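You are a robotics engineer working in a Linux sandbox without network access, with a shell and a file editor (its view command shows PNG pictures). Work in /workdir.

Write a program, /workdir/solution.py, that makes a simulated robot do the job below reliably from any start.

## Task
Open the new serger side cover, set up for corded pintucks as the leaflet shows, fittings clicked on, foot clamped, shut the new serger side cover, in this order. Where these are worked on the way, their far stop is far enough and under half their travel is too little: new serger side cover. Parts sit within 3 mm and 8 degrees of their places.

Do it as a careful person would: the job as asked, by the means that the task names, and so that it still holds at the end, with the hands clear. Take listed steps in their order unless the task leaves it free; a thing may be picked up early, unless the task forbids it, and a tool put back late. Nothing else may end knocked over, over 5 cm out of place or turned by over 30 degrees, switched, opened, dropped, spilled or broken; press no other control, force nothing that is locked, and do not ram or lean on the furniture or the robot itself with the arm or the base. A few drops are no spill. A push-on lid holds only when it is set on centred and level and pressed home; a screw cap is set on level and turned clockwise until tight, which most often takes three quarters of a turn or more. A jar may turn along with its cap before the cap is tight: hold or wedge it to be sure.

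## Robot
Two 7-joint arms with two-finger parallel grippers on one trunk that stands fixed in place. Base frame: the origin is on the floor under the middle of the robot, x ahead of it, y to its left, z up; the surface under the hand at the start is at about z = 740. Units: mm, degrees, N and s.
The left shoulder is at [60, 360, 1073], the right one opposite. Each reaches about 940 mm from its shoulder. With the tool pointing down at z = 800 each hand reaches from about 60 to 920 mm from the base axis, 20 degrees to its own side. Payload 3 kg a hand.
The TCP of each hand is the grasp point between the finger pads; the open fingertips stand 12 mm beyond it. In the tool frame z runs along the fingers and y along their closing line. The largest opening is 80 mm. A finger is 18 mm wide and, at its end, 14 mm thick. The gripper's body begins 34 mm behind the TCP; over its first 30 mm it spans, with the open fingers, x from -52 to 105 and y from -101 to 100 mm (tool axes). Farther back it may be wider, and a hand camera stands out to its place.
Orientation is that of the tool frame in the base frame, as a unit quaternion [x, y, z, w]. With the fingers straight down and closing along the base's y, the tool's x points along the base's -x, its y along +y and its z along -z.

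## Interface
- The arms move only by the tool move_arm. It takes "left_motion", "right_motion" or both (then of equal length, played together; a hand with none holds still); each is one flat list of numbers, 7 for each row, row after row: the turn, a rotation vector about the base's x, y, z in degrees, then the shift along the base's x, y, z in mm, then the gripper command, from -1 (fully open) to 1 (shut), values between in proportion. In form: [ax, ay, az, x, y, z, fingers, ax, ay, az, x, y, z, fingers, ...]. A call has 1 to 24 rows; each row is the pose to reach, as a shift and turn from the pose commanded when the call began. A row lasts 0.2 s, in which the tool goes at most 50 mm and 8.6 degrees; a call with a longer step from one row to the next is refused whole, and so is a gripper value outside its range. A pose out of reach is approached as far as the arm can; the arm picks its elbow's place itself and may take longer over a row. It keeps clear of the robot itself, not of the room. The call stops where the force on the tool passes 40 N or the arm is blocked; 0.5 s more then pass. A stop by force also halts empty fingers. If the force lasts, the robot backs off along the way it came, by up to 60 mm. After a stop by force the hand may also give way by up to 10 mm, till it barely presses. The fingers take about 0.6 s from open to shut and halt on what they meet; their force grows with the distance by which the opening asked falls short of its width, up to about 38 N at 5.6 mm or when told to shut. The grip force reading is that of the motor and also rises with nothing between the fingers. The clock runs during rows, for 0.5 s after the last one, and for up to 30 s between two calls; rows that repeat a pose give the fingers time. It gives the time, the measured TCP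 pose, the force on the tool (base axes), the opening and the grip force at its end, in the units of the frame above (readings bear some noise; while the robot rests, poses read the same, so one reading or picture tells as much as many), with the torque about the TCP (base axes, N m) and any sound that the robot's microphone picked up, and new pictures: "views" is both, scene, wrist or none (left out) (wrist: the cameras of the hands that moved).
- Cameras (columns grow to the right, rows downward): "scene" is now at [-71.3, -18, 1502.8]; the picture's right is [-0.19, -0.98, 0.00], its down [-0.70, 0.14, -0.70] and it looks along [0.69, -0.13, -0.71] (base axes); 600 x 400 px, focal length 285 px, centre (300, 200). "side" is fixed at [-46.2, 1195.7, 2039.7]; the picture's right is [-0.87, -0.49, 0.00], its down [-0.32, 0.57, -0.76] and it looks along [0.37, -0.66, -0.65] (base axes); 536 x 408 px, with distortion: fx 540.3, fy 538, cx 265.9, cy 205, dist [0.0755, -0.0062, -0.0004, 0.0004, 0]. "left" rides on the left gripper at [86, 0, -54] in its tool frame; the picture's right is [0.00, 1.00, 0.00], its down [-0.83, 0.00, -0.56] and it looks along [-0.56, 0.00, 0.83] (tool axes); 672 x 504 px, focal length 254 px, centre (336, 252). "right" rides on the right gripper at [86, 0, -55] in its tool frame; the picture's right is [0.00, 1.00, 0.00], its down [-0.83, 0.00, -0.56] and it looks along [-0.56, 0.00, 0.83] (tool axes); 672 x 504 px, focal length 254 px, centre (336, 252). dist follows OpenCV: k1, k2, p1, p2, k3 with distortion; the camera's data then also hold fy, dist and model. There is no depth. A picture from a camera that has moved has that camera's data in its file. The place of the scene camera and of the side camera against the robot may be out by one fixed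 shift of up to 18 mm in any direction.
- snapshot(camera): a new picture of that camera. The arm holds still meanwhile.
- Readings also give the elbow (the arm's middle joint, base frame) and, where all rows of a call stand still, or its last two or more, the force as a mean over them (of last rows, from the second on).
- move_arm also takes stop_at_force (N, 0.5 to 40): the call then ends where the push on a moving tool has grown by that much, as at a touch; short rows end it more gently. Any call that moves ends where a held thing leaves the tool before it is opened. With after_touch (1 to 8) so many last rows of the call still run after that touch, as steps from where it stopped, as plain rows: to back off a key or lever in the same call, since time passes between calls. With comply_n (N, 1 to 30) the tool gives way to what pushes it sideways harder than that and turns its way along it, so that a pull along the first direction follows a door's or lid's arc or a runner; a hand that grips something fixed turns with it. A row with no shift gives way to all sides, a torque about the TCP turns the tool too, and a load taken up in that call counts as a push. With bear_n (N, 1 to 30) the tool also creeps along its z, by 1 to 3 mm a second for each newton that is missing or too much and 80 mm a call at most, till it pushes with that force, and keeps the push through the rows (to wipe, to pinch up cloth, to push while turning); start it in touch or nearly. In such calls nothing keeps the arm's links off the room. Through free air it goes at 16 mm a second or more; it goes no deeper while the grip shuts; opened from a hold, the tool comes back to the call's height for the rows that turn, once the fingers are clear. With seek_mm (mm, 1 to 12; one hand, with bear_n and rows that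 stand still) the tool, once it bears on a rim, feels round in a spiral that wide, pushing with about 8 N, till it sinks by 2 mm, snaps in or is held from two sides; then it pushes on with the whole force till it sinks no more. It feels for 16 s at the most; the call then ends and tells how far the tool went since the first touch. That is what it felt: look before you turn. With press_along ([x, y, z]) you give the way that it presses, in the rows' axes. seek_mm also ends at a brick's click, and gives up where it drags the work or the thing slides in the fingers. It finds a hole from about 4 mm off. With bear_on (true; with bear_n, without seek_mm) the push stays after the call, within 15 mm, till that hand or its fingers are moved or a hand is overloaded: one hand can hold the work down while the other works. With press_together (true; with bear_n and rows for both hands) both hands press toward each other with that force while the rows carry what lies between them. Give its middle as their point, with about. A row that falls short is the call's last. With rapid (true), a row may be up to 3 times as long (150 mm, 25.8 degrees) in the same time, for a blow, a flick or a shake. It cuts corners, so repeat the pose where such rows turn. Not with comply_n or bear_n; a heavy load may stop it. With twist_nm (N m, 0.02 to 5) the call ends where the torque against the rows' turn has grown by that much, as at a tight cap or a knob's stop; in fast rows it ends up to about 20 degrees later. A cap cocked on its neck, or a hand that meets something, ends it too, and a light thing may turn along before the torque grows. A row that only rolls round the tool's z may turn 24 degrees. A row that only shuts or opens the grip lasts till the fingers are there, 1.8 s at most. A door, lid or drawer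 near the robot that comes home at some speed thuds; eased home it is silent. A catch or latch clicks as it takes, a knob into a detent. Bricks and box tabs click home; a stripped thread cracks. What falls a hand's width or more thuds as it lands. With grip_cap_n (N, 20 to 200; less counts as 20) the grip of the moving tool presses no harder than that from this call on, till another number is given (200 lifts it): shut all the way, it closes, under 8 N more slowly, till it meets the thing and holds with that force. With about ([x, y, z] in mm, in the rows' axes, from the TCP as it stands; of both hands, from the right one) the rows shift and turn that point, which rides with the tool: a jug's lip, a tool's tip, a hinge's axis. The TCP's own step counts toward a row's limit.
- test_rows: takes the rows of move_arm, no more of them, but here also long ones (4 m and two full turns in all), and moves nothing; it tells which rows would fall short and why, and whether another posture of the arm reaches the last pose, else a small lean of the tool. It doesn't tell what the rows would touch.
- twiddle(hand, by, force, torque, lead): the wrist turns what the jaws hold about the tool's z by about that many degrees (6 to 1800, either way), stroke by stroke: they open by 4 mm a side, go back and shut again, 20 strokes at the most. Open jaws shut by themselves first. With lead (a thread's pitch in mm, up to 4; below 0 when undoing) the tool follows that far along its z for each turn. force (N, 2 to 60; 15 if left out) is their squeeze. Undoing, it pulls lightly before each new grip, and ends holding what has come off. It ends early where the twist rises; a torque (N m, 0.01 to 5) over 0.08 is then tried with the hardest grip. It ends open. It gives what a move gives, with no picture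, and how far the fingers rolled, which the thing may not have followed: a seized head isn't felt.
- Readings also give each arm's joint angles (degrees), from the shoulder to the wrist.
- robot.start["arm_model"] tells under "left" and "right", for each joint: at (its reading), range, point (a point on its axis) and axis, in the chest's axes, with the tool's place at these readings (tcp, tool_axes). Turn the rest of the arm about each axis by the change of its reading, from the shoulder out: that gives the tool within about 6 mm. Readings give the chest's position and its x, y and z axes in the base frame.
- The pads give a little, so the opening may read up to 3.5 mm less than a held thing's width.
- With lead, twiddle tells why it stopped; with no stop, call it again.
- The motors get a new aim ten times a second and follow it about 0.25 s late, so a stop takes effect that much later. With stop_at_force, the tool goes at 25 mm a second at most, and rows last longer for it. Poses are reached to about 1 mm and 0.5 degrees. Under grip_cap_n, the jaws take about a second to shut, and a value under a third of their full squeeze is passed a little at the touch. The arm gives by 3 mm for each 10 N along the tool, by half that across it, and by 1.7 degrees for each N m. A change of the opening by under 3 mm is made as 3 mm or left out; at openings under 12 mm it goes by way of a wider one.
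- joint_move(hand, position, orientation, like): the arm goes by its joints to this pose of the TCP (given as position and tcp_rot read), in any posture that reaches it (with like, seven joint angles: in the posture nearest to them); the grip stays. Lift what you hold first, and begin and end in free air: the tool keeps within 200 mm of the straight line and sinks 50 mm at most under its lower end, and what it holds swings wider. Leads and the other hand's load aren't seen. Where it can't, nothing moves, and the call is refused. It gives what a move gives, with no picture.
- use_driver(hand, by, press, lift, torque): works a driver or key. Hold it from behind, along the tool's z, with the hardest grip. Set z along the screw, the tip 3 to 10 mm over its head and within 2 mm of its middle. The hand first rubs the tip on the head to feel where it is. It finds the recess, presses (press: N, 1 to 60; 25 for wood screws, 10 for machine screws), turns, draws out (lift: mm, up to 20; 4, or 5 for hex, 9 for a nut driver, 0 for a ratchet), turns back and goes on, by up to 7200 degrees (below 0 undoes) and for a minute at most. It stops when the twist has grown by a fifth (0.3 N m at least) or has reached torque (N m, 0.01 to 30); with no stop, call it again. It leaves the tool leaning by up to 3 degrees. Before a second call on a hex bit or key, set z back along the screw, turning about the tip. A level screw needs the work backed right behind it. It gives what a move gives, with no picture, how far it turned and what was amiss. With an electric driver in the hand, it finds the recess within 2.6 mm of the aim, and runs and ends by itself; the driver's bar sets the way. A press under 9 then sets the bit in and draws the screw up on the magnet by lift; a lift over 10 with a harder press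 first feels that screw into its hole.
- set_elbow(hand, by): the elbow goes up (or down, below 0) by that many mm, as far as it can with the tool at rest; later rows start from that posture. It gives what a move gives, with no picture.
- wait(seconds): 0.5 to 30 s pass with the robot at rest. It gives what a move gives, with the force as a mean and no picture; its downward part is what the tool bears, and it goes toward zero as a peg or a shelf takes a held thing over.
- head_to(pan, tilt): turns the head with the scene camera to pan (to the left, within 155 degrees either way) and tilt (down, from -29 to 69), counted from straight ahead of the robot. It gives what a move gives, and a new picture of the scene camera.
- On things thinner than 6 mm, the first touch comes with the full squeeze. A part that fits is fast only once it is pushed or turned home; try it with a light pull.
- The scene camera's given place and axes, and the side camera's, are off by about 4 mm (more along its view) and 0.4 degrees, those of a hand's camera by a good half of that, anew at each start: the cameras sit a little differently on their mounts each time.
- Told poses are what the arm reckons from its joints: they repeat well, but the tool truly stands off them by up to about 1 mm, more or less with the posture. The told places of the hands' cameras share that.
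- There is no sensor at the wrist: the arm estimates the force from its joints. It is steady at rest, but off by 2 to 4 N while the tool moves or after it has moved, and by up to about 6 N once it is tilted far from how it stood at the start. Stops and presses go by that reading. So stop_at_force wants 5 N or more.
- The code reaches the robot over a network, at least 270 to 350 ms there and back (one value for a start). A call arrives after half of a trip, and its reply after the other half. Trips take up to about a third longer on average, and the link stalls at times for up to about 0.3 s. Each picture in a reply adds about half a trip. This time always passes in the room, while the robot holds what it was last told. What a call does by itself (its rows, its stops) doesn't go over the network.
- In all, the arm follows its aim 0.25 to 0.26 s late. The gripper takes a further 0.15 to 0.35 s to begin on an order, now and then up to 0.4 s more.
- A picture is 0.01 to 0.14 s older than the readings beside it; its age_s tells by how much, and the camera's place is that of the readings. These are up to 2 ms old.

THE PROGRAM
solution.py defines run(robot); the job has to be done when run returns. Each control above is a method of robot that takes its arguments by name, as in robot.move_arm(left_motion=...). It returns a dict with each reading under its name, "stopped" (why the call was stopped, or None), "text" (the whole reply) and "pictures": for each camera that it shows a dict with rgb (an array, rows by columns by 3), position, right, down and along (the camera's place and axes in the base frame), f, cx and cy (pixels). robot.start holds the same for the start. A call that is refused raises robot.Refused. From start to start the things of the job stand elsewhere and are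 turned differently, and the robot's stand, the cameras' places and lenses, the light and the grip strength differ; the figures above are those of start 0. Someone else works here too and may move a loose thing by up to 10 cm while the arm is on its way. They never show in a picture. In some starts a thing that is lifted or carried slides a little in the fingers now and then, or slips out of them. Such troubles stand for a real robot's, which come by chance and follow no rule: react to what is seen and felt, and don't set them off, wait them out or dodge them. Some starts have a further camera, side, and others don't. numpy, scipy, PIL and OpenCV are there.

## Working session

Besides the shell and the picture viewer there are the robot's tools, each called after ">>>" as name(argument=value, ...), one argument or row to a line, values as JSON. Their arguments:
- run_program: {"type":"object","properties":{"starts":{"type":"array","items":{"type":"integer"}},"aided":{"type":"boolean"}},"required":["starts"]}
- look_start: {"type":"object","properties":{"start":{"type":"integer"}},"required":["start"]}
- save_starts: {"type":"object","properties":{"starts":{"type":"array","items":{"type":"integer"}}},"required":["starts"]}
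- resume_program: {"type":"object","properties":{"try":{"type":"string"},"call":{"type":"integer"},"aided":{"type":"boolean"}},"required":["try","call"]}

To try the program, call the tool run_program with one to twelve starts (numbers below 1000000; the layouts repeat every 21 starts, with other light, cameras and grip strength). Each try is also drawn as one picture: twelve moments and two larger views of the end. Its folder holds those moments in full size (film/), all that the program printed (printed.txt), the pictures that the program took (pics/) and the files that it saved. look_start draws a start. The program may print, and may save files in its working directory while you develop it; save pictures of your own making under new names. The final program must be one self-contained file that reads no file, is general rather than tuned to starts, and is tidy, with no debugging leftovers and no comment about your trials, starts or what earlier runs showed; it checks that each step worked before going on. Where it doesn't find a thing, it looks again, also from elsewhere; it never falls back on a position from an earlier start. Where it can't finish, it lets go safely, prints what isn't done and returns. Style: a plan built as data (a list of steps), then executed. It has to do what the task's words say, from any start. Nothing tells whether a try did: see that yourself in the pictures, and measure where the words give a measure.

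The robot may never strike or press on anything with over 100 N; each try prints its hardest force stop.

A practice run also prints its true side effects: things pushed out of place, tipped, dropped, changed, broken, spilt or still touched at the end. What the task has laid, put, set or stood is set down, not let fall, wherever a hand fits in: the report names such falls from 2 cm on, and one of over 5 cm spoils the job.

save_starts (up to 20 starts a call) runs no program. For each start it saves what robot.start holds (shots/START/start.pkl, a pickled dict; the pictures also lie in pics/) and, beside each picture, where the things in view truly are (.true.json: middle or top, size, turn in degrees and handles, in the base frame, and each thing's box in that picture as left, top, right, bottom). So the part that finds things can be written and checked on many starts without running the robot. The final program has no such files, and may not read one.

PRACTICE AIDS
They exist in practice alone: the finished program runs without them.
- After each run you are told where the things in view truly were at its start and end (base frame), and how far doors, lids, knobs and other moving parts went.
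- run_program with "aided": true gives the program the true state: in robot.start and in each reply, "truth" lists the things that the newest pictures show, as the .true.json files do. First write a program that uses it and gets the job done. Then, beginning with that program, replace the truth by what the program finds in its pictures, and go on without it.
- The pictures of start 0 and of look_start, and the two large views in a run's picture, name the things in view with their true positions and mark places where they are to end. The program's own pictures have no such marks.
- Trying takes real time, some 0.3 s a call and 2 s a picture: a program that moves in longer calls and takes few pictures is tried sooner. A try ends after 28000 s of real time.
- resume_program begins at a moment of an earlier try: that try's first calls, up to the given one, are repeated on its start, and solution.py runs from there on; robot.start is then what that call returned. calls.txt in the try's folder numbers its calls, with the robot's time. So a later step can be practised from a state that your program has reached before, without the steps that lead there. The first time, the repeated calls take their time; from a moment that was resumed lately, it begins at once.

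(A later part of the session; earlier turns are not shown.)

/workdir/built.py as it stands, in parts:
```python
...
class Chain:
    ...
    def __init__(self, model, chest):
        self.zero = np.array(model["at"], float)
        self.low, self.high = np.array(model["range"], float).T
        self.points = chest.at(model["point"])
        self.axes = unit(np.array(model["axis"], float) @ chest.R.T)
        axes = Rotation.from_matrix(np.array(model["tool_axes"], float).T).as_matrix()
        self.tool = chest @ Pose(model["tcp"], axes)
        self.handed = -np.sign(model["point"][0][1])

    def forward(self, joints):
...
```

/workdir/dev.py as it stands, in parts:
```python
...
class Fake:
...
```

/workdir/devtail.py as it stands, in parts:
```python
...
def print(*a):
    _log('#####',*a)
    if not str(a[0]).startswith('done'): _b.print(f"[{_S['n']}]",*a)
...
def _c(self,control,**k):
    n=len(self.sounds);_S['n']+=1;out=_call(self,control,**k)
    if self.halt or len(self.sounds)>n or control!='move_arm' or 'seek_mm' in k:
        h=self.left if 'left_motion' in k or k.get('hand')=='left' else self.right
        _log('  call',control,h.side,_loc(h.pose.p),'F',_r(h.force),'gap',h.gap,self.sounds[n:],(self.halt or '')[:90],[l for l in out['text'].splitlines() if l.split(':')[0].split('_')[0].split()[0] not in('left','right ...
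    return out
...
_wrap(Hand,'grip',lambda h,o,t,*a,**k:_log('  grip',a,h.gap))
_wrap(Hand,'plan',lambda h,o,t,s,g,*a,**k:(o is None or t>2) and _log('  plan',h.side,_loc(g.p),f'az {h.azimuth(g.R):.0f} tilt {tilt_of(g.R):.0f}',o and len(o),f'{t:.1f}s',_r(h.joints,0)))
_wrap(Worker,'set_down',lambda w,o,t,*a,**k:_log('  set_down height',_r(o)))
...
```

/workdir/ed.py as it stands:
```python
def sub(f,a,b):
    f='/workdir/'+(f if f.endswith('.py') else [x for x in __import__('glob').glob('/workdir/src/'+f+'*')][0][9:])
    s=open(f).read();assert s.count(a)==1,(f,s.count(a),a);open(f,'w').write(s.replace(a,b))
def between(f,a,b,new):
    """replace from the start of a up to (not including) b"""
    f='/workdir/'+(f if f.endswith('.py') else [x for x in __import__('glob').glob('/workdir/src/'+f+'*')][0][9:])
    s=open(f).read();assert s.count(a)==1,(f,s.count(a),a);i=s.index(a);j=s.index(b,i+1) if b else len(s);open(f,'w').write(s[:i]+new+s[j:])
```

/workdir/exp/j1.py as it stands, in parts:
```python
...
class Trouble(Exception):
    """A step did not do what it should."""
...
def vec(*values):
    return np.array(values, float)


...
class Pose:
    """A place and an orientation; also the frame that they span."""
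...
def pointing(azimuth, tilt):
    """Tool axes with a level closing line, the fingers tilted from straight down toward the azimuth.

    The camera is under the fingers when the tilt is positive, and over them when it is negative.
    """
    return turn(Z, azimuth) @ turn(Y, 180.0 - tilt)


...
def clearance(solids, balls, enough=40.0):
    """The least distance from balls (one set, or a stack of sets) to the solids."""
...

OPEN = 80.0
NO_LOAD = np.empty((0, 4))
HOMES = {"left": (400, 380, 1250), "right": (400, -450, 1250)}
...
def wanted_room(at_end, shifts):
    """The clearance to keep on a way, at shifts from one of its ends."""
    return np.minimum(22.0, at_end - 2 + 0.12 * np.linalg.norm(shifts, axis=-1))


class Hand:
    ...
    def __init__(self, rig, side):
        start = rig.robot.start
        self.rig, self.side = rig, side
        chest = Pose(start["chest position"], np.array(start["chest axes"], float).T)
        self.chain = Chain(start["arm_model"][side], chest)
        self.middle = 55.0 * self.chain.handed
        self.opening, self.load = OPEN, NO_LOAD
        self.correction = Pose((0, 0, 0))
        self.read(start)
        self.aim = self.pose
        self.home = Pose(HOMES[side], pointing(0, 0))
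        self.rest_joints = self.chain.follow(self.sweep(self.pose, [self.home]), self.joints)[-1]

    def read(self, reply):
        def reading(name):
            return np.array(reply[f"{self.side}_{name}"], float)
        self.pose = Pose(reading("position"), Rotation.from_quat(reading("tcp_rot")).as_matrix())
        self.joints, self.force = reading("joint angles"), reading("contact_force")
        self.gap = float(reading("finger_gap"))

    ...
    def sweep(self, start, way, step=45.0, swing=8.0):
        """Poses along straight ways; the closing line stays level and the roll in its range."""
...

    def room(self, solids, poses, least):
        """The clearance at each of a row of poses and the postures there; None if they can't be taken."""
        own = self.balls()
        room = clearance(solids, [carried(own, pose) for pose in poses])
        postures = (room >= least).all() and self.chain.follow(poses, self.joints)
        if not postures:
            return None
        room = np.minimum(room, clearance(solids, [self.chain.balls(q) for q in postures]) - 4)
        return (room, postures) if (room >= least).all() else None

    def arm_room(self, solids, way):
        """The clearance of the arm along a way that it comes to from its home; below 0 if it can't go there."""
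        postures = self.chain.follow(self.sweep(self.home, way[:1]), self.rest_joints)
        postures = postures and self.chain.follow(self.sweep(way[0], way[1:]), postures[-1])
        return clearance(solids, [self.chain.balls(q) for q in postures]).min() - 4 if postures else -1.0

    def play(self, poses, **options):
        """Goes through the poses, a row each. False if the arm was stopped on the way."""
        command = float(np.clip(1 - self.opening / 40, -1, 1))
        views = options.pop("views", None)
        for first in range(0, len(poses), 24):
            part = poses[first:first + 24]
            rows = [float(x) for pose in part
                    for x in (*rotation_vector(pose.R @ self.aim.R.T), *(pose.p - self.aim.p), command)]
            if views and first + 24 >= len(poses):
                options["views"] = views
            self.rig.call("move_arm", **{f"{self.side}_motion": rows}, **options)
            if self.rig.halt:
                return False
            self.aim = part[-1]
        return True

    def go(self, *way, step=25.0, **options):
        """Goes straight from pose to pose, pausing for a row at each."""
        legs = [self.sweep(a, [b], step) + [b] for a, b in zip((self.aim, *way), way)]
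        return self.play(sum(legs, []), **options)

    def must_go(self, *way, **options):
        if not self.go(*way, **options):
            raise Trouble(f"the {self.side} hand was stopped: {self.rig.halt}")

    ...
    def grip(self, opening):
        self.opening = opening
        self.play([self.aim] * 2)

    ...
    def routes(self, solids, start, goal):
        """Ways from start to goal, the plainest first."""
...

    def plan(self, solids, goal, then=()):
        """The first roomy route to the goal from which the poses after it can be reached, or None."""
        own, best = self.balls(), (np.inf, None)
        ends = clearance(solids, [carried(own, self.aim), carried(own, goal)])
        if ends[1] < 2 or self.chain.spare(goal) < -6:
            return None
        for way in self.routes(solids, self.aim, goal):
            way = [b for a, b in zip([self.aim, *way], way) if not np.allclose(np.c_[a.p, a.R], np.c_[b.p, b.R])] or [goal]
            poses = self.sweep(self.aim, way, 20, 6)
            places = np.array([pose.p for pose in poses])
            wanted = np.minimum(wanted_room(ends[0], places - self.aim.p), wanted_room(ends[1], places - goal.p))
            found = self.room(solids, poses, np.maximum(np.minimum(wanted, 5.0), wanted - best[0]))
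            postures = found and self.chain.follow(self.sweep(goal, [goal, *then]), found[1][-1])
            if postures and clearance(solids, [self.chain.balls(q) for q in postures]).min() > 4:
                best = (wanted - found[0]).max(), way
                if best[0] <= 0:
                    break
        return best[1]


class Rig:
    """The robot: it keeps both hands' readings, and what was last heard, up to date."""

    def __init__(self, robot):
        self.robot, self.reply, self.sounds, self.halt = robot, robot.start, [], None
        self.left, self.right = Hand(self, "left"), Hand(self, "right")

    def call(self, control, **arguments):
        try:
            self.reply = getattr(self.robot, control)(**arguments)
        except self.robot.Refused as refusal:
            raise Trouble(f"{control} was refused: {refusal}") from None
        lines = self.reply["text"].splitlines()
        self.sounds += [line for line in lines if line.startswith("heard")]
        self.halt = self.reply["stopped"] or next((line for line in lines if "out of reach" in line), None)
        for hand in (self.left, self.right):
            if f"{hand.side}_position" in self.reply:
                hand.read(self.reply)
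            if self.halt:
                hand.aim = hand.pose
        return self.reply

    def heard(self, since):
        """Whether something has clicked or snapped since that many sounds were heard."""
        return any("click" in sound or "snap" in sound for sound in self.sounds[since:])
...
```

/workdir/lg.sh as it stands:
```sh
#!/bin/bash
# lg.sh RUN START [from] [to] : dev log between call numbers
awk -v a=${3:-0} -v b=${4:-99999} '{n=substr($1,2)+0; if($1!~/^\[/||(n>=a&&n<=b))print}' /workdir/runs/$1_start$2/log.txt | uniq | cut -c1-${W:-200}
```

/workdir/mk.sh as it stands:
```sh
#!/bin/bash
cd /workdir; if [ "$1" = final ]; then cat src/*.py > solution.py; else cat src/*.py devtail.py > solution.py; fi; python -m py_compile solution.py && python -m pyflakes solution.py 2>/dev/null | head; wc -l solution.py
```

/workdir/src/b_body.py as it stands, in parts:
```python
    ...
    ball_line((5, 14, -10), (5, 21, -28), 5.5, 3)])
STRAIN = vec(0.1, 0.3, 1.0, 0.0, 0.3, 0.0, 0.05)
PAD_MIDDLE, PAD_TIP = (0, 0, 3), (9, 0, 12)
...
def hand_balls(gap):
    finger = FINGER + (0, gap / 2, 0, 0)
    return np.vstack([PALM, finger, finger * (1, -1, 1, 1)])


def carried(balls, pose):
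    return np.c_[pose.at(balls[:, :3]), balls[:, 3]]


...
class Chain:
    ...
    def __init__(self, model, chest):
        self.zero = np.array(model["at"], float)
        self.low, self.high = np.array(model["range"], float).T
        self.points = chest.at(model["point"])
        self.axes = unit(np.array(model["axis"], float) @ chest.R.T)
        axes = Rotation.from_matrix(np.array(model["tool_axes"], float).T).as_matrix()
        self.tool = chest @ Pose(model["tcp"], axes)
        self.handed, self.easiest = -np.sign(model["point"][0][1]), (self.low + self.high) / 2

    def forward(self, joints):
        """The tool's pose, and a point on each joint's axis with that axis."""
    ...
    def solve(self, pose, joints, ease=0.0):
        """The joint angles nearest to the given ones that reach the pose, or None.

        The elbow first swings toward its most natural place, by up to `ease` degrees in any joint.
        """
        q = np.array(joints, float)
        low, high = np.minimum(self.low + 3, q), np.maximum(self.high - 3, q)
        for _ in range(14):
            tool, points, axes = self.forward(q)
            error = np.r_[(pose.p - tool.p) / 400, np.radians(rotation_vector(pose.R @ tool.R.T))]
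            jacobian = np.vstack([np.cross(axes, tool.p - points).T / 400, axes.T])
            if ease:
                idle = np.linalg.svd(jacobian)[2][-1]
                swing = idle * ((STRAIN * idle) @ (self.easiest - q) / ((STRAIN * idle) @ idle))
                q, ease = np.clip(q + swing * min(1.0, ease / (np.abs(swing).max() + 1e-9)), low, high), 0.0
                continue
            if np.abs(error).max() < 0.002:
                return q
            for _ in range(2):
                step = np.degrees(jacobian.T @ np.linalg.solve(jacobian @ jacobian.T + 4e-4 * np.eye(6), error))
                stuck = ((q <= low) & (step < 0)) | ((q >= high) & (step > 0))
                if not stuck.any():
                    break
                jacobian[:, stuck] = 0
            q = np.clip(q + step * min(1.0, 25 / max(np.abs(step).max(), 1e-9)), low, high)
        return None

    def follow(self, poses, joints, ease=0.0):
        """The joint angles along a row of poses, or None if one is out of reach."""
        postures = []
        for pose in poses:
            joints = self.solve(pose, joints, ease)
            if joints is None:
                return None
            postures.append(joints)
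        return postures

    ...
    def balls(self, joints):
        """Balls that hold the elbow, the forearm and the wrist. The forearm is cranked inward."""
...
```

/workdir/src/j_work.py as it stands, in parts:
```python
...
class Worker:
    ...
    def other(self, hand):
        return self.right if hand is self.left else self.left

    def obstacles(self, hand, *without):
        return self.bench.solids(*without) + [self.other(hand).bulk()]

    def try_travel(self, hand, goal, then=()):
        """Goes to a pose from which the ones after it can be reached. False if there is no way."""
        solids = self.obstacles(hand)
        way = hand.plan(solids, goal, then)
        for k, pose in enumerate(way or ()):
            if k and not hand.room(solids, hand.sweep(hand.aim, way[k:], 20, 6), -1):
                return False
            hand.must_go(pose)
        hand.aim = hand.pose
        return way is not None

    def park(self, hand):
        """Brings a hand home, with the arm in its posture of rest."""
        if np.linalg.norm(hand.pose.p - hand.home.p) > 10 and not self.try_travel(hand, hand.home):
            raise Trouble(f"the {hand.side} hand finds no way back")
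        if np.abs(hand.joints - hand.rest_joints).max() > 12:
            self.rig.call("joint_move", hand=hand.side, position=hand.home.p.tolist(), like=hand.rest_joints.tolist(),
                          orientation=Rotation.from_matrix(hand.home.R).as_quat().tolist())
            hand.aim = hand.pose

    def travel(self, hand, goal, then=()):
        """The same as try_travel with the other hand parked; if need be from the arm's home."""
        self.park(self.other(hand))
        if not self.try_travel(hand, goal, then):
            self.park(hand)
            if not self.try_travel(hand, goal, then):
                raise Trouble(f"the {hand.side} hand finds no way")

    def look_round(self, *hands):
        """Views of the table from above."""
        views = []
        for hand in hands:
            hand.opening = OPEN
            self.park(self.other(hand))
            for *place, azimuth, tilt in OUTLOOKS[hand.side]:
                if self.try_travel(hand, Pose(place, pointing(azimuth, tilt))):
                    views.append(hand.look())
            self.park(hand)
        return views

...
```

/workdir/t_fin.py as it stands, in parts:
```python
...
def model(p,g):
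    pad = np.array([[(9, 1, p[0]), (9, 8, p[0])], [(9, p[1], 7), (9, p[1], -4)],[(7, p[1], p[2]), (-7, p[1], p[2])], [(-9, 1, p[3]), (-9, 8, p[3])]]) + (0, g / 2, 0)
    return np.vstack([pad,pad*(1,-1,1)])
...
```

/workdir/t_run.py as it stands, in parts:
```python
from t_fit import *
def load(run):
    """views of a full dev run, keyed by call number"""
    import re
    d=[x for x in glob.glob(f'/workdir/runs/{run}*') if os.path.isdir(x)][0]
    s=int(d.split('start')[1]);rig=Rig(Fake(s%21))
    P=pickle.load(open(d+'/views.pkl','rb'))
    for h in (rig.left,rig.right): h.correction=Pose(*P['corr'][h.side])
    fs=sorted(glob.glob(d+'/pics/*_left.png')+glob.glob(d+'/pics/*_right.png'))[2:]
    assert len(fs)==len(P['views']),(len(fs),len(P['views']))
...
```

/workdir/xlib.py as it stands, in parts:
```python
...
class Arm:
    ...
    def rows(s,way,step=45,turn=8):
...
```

```bash
cd /workdir
python - <<'E'
from ed import *
sub('b_body','''        postures = []
        for pose in poses:
            joints = self.solve(pose, joints, ease)
''','''        postures = []
        for pose, swing in zip(poses, np.broadcast_to(ease, len(poses))):
            joints = self.solve(pose, joints, swing)
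''')
sub('d_hand','''OPEN = 80.0
''','''OPEN, FREE = 80.0, 16.0
''')
sub('d_hand','''[self.home]), self.joints)[-1]''','''[self.home] * 4), self.joints, 10)[-1]''')
between('d_hand','''    def room(self''','''    def play(''','''    def arm_room(self, solids, way):
        """The clearance of the arm along a way that it comes to from its home; below 0 if it can't go there."""
        postures = self.chain.follow(self.sweep(self.home, way[:1] * 3), self.rest_joints, 12)
        postures = postures and self.chain.follow(self.sweep(way[0], way), postures[-1])
        return self.links_room(solids, postures).min() if postures else -1.0

    def links_room(self, solids, postures):
        return clearance(solids, [self.chain.balls(q) for q in postures]) - 4

''')
between('d_hand','''    def plan(self''','''class Rig:''','''    def plan(self, solids, goal, then=()):
        """The first roomy route to the goal from which the poses after it can be reached, or None.

        It is a list of (pose, posture, whether the hand is in free air there).
        """
        own, best = self.balls(), (np.inf, None)
        ends = clearance(solids, [carried(own, self.aim), carried(own, goal)])
        if ends[1] < 2 or self.arm_room(solids, [goal, *then]) < -8:
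            return None
        for way in self.routes(solids, self.aim, goal):
            poses = self.sweep(self.aim, way, 20, 6) + [goal] * 6 * int(ends[1] > FREE)
            places = np.array([pose.p for pose in poses])
            wanted = np.minimum(wanted_room(ends[0], places - self.aim.p), wanted_room(ends[1], places - goal.p))
            least = np.maximum(np.minimum(wanted, 5.0), wanted - best[0] + 1)
            room = clearance(solids, [carried(own, pose) for pose in poses])
            postures = (room >= least).all() and self.chain.follow(poses, self.joints, 7 * (room > FREE))
            after = postures and self.chain.follow(self.sweep(goal, [goal, *then]), postures[-1])
            if after and self.links_room(solids, after).min() > 0:
                links = self.links_room(solids, postures)
                links[:3] = links[:3].clip(min=5)
                if (links > 1).all():
                    lack = max((wanted - room).max(), (np.minimum(wanted, links[-1]) - links)[3:].max(initial=0))
                    best = min(best, (lack, list(zip(poses, postures, room > FREE))), key=lambda pair: pair[0])
            if best[0] <= 1:
                break
        return best[1]

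    def swings_clear(self, solids, posture):
        """Whether the joints can go to a posture in one stroke, well clear of everything."""
        stroke = np.abs(posture - self.joints).max()
        postures, own = np.linspace(self.joints, posture, int(stroke / 2) + 2)[1:], self.balls()
        return stroke < 50 and (
            clearance(solids, [carried(own, self.chain.forward(q)[0]) for q in postures]).min() > FREE and
            self.links_room(solids, postures).min() > min(FREE, self.links_room(solids, postures[[0, -1]]).min() - 1))

    def take_route(self, solids, route):
        """Goes by its joints where it is in free air, so that the elbow keeps its place; elsewhere by slow rows."""
        for free, stretch in itertools.groupby(route, key=lambda step: step[2]):
            poses, postures, _ = zip(*stretch)
            if not free:
                self.must_go(*poses, step=12, pause=False)
            while free and poses:
                k = next(k for k in reversed(range(len(poses))) if k == 0 or self.swings_clear(solids, postures[k]))
                self.rig.call("joint_move", hand=self.side, position=poses[k].p.tolist(), like=postures[k].tolist(),
                              orientation=Rotation.from_matrix(poses[k].R).as_quat().tolist())
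                if self.rig.halt:
                    raise Trouble(f"the {self.side} hand was stopped: {self.rig.halt}")
                self.aim, poses, postures = poses[k], poses[k + 1:], postures[k + 1:]
        self.aim = self.pose


''')
sub('d_hand','''    def go(self, *way, step=25.0, **options):
        """Goes straight from pose to pose, pausing for a row at each."""
        legs = [self.sweep(a, [b], step) + [b] for a, b in zip((self.aim, *way), way)]
''','''    def go(self, *way, step=25.0, pause=True, **options):
        """Goes straight from pose to pose, pausing for a row at each or only at the last."""
        legs = [self.sweep(a, [b], step) + [b] * (pause or b is way[-1]) for a, b in zip((self.aim, *way), way)]
''')
between('j_work','''    def try_travel(''','''    def look_round(''','''    def try_travel(self, hand, goal, then=()):
        """Goes to a pose from which the ones after it can be reached. False if there is no way."""
        solids = self.obstacles(hand)
        route = hand.plan(solids, goal, then)
        if route:
            hand.take_route(solids, route)
        return route is not None

    def park(self, hand):
        if np.linalg.norm(hand.pose.p - hand.home.p) > 10 and not self.try_travel(hand, hand.home):
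            raise Trouble(f"the {hand.side} hand finds no way back")

    def travel(self, hand, goal, then=()):
        """The same as try_travel with the other hand parked; if need be from the arm's home."""
        self.park(self.other(hand))
        if not self.try_travel(hand, goal, then):
            self.park(hand)
            if not self.try_travel(hand, goal, then):
                raise Trouble(f"the {hand.side} hand finds no way")

    def open_to(self, hand, opening):
        """Sets the opening of the empty hand; at its home, if there is no room for that where it is."""
        if opening > hand.gap and clearance(self.obstacles(hand), carried(hand_balls(opening), hand.pose)) < 3:
            self.park(hand)
        if opening != hand.opening:
            hand.grip(opening)

''')
import re
for f in ('src/j_work.py','src/k_job.py'):
    s=open(f).read()
    s=re.sub(r'^( +)(hand|self\.left)\.opening = (.*)$',r'\1self.open_to(\2, \3)',s,flags=re.M);open(f,'w').write(s)
sub('j_work','''            self.park(hand)
        return views''','''        return views''')
sub('devtail.py',"control!='move_arm' or","control not in('move_arm','joint_move') or")
sub('devtail.py',"o and len(o),","o and (len(o),sum(x[2] for x in o)),")
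E
grep -n "open_to" src/*.py | cut -c1-120; export OMP_NUM_THREADS=1; python - <<'E'
from t_run import *
rig=Rig(Fake(0))
for h in (rig.left,rig.right):
  print(np.round(h.rest_joints))
  sg=1 if h is rig.left else -1
  for p in ((400,360,780),(480,360,780),(560,360,780),(650,200,780),(450,0,880)):
    L=[]
    for az,t in ((0,0),(0,30),(-80,0),(-80,20),(110,-78)):
        g=Pose(vec(*p)*(1,sg,1),pointing(az*sg,t));Q=h.chain.follow(h.sweep(h.home,[g]*3),h.rest_joints,12)
        L.append(' '.join(f'{x:4.0f}' for x in Q[-1]) if Q else '-'*34)
    print(p,' | '.join(L))
E
```

```text
src/j_work.py:85:    def open_to(self, hand, opening):
src/j_work.py:96:            self.open_to(hand, OPEN)
src/j_work.py:177:        self.open_to(hand, part.kind.opening)
src/k_job.py:26:        self.open_to(hand, OPEN)
src/k_job.py:40:        self.open_to(self.left, OPEN)
src/k_job.py:49:        self.open_to(hand, 34)
src/k_job.py:70:        self.open_to(hand, 26)
src/k_job.py:95:        self.open_to(hand, 56)
src/k_job.py:117:        self.open_to(hand, 30)
src/k_job.py:137:        self.open_to(hand, 0)
src/k_job.py:160:        self.open_to(hand, 14)
src/k_job.py:254:        self.open_to(hand, BAR.opening)
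[ -4. -38.   1. 128.   0.  90.  -4.]
(400, 360, 780)    2   12   -1  165    4    4   -3 |  -87  -46  117  161  146   35 -101 |   -2   12    1  165   -3    4  -78 |   -3   12    5  158   73   19 -150 |  -35   33    3  147   77   77    1
(480, 360, 780)    2   18   -1  151    2   11   -1 | ---------------------------------- |   -1   18    1  151   -2   11  -79 |   -9   19    9  147   57   20 -135 |  -31   36    5  136   81   76    8
(560, 360, 780)    1   25   -1  136    2   19   -1 |   -1   32    2  148    2  -30   -2 |   -1   25    1  136   -1   19  -79 |  -12   26   11  134   42   23 -122 |  -28   41    7  124   82   75   15
(650, 200, 780)   16   37   -0  112    1   31   15 |   33   40  -13  127   17  -14    8 |   14   37    1  112   -2   31  -64 |    2   37   12  116   30   23  -96 |  -11   47   11  113   99   65   19
(450, 0, 880)   40   14    3  131   -1   34   44 |   43   13   -1  137  -71   20  108 |   39   15    4  131   -2   34  -36 |   34   13   10  139   39   15  -73 |   25   18    7  145  138   64   10
[-14. -36.  -1. 127.  -0.  90. -14.]
(400, 360, 780)    2   12   -1  165    4    3   -3 |  -81  -54  116  162  145   40  -91 |   -2   12    1  165   -3    4  -78 |   -3   12    5  158   73   19 -150 |  -35   33    3  147   77   77    1
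(480, 360, 780)    2   18   -1  151    2   11   -2 | ---------------------------------- |   -1   18    1  151   -2   11  -79 |   -9   19    9  147   57   20 -135 |  -31   36    5  136   81   76    8
(560, 360, 780)    1   25   -1  136    2   19   -1 |   -1   32    2  148    2  -30   -2 |   -1   25    1  136   -1   19  -79 |  -12   26   11  134   42   23 -122 |  -28   41    7  124   82   75   15
(650, 200, 780)   16   37   -0  112    1   31   15 |   32   40  -11  126   22  -14    3 |   14   37    1  112   -2   31  -64 |    2   37   12  116   30   23  -96 |  -11   47   11  113   99   65   19
(450, 0, 880)   40   14    3  131   -1   34   43 |   43   13   -1  137  -71   20  108 |   39   14    4  131   -2   34  -36 |   34   13   10  139   39   15  -73 |   25   18    7  145  138   64   10
```

```bash
cd /workdir && python - <<'E'
from ed import *
between('b_body','''            if ease:''','''            if np.abs(error)''','''            if ease:
                q, ease = np.clip(q + self.easing(q, np.linalg.svd(jacobian)[2][-1], ease), low, high), 0.0
                continue
''')
sub('b_body','''    def follow(''','''    def easing(self, joints, idle, most):
        """The change of the joints, along one that leaves the tool at rest, that strains them least."""
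        changes = np.outer(np.linspace(-most, most, 13), idle / np.abs(idle).max())
        shares = (2 * (joints + changes) - self.low - self.high) / (self.high - self.low)
        return changes[np.argmin((STRAIN * shares ** 2 + shares ** 12).sum(1))]

    def follow(''')
sub('b_body','''        self.handed, self.easiest = -np.sign(model["point"][0][1]), (self.low + self.high) / 2
''','''        self.handed = -np.sign(model["point"][0][1])
''')
sub('b_body','STRAIN = vec(0.1, 0.3, 1.0, 0.0, 0.3, 0.0, 0.05)','STRAIN = vec(0.2, 0.2, 1.0, 0.0, 0.25, 0.0, 0.05)')
E
cat > t_ik.py <<'E'
from t_run import *
rig=Rig(Fake(0));h=rig.left
print(np.round(h.rest_joints))
for p in ((400,360,780),(480,360,780),(480,300,780),(540,351,772),(650,200,780),(450,0,880),(350,0,880)):
    L=[]
    for az,t in ((0,0),(0,30),(-32,30),(20,48),(-80,20),(110,-78)):
        g=Pose(vec(*p),pointing(az,t));Q=h.chain.follow(h.sweep(h.home,[g]*3),h.rest_joints,12)
        L.append(' '.join(f'{x:4.0f}' for x in Q[-1]) if Q else '-'*34)
    print(p,' | '.join(L))
E
export OMP_NUM_THREADS=1; python t_ik.py
```

```text
[ -4. -38.   0. 128.   0.  90.  -3.]
(400, 360, 780)    5   12   -3  165    9    4   -7 |  -88  -45  117  161  147   35 -101 |   -0   13    1  157  135   21 -165 | ---------------------------------- |    1   12    1  157   74   20 -150 |  -31   33   -1  147   78   79    0
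(480, 360, 780)    1   18   -1  151    2   11   -1 | ---------------------------------- |   12   19   -9  145  124   20 -150 | ---------------------------------- |   -5   19    5  146   59   21 -137 |  -28   36    2  136   82   78    8
(480, 300, 780)    9   18   -0  150    1   12    8 | ---------------------------------- |   31   21  -19  144  132   20 -146 |  100  -77 -116  159 -157   82  112 |    2   19    7  146   64   19 -133 |  -20   35    2  140   91   77    5
(540, 351, 772)    2   25   -1  139    1   16    0 | ---------------------------------- |   10   26   -6  135  118   17 -142 | ---------------------------------- |   -9   25    9  137   48   21 -126 |  -25   41    4  127   84   76   12
(650, 200, 780)   14   37    1  112   -1   31   16 |   34   40  -17  127    5  -14   19 |   -6   40   19  127   -4  -13  -23 |  -49   80   68  125 -143   78  111 |    4   37   10  116   32   24  -98 |   -9   47    9  113  100   67   20
(450, 0, 880)   38   15    5  131   -2   34   44 |   64   14  -23  138  -65   16  104 |   15   16   20  135  -96    5   95 |  -55  -49  109  140  -10   14   95 |   33   13   11  139   38   15  -72 |   14   18   17  145  137   61    8
(350, 0, 880)   43    6    8  145   -1   30   52 |   88    6  -36  148  -68   22  116 |  -58  -22  105  156  -43  -16   65 |  -34  -49  104  149   -1   21   96 |   45    4   11  151   51    9  -73 |   12   11   27  159  148   66    2
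```

View /workdir/start0/pics/000_side.png

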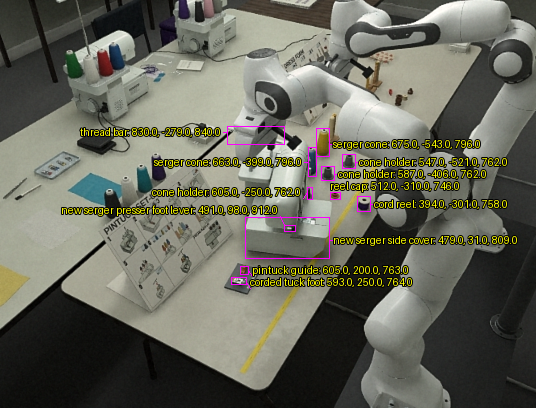

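```bash
cd /workdir && python - <<'E'
from dev import *
s=Fake(0).start
print(s['arm_model']['left'])
for n in range(21):
    s=Fake(n).start;print(n,s['chest position'],np.round(s['chest axes'][0],3),s['left_position'],s['right_position'],s['left_joint angles'],list(s['pictures']))
E
```

```text
{'at': [13.06, -8.74, 6.46, 105.83, 0.99, 82.84, 19.33], 'range': [[-164.0, 164.0], [-99.0, 99.0], [-164.0, 164.0], [6.0, 174.0], [-164.0, 164.0], [-33.0, 179.0], [-209.0, 119.0]], 'point': [[60.0, 360.0, 0.0], [60.0, 360.0, 0.0], [13.2, 370.9, 312.3], [90.0, 343.5, 324.8], [458.8, 212.6, 358.9], [458.8, 212.6, 358.9], [541.9, 183.5, 252.0]], 'axis': [[0.0, 0.0, -1.0], [0.226, 0.9741, 0.0], [0.1481, -0.0344, -0.9884], [0.333, 0.9428, 0.0171], [-0.9363, 0.3284, 0.1242], [0.331, 0.9436, 0.0], [-0.0003, 0.0001, 1.0]], 'slides': [False, False, False, False, False, False, False], 'tcp': [541.9, 183.5, 152.0], 'tool_axes': [[-1.0, -0.0001, -0.0003], [-0.0001, 1.0, -0.0001], [0.0003, -0.0001, -1.0]]}
0 [0.1, 0.1, 1073.1] [1. 0. 0.] [541.8, 183.6, 1224.9] [549.1, -337.6, 1184.0] [13.1, -8.7, 6.5, 105.8, 1.0, 82.8, 19.3] ['scene', 'right', 'left', 'side']
1 [0.1, 0.0, 1072.9] [1. 0. 0.] [524.7, 175.5, 1231.5] [511.6, -254.6, 1237.0] [13.6, -11.0, 7.2, 107.2, 1.4, 83.7, 20.5] ['scene', 'right', 'left', 'side']
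2 [0.1, -0.0, 1072.9] [1. 0. 0.] [516.0, 197.2, 1242.7] [440.0, -283.4, 1268.7] [11.7, -13.6, 6.9, 108.3, 1.6, 85.2, 18.3] ['scene', 'right', 'left', 'side']
3 [0.0, -0.0, 1073.3] [1. 0. 0.] [596.2, 259.2, 1181.4] [606.3, -251.5, 1233.5] [4.0, -3.2, 6.5, 105.9, 0.4, 77.2, 10.4] ['scene', 'right', 'left', 'side']
4 [-0.1, 0.1, 1072.9] [1. 0. 0.] [664.0, 193.1, 1204.8] [510.4, -328.9, 1239.9] [11.3, 12.4, 4.7, 82.7, -1.0, 84.8, 16.1] ['scene', 'right', 'left', 'side']
5 [-0.1, 0.4, 1072.9] [1. 0. 0.] [622.6, 283.8, 1255.0] [589.3, -230.4, 1194.5] [3.2, 2.2, 4.7, 88.7, -0.2, 89.1, 7.9] ['scene', 'right', 'left', 'side']
6 [-0.1, 0.1, 1073.1] [1. 0. 0.] [556.8, 71.1, 1234.3] [450.1, -391.6, 1188.2] [24.0, 2.8, 6.4, 91.0, -0.3, 86.2, 30.4] ['scene', 'right', 'left', 'side']
7 [-0.0, -0.1, 1073.1] [1. 0. 0.] [585.7, 137.8, 1250.1] [544.6, -309.6, 1247.9] [17.6, 2.6, 5.5, 88.9, -0.2, 88.5, 23.1] ['scene', 'right', 'left', 'side']
8 [-0.0, -0.2, 1073.2] [1. 0. 0.] [518.8, 190.4, 1212.1] [458.7, -157.8, 1287.4] [12.1, -13.3, 7.3, 112.4, 1.7, 80.6, 18.8] ['scene', 'right', 'left', 'side']
9 [0.2, -0.0, 1073.1] [1. 0. 0.] [605.3, 244.4, 1193.2] [568.7, -232.1, 1280.0] [6.2, -1.0, 5.8, 101.6, 0.1, 79.4, 11.9] ['scene', 'right', 'left', 'side']
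10 [-0.1, 0.0, 1073.2] [1. 0. 0.] [474.8, 99.7, 1286.4] [430.4, -282.8, 1182.8] [24.6, -11.0, 6.6, 99.1, 1.3, 91.9, 31.1] ['scene', 'right', 'left', 'side']
11 [-0.1, -0.1, 1073.0] [1. 0. 0.] [595.0, 141.1, 1231.9] [560.9, -403.6, 1236.0] [17.7, 3.5, 4.8, 90.5, -0.3, 86.0, 22.5] ['scene', 'right', 'left', 'side']
12 [0.1, -0.0, 1073.0] [1. 0. 0.] [483.6, 36.5, 1288.5] [576.0, -395.1, 1278.5] [30.9, -3.0, 6.2, 90.0, 0.3, 93.0, 37.1] ['scene', 'right', 'left', 'side']
13 [0.2, -0.0, 1073.1] [1. 0. 0.] [608.7, 311.7, 1243.8] [538.2, -156.2, 1254.5] [3.3, -1.5, 1.7, 94.8, 0.0, 86.6, 5.0] ['scene', 'right', 'left', 'side']
14 [-0.2, 0.0, 1072.9] [1. 0. 0.] [628.2, 291.6, 1203.3] [615.0, -263.9, 1240.7] [4.7, 1.8, 2.2, 96.8, -0.1, 81.4, 7.0] ['scene', 'right', 'left', 'side']
15 [0.0, 0.0, 1073.0] [1. 0. 0.] [591.3, 253.0, 1260.3] [575.7, -181.8, 1281.6] [6.6, -2.5, 4.6, 93.6, 0.2, 88.9, 11.3] ['scene', 'right', 'left', 'side']
16 [0.0, 0.0, 1073.1] [1. 0. 0.] [518.8, 194.0, 1226.9] [521.3, -284.9, 1209.7] [12.0, -13.2, 6.9, 110.2, 1.6, 82.9, 18.5] ['scene', 'right', 'left', 'side']
17 [0.1, 0.2, 1072.8] [1. 0. 0.] [606.8, 137.3, 1251.0] [526.6, -375.4, 1278.6] [18.3, 6.6, 4.2, 83.7, -0.5, 89.7, 22.5] ['scene', 'right', 'left', 'side']
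18 [-0.0, 0.0, 1072.9] [1. 0. 0.] [557.0, 223.5, 1190.3] [497.0, -221.3, 1285.7] [10.1, -8.6, 4.8, 110.7, 0.8, 77.8, 14.8] ['scene', 'right', 'left', 'side']
19 [0.0, -0.0, 1073.0] [1. 0. 0.] [480.9, 64.3, 1288.6] [423.1, -373.8, 1215.5] [28.9, -6.5, 5.7, 93.9, 0.6, 92.5, 34.6] ['scene', 'right', 'left', 'side']
20 [-0.1, 0.1, 1073.0] [1. 0. 0.] [603.9, 202.6, 1205.9] [514.1, -263.8, 1228.7] [11.1, 0.7, 5.0, 97.7, -0.1, 81.6, 16.2] ['scene', 'right', 'left', 'side']
```

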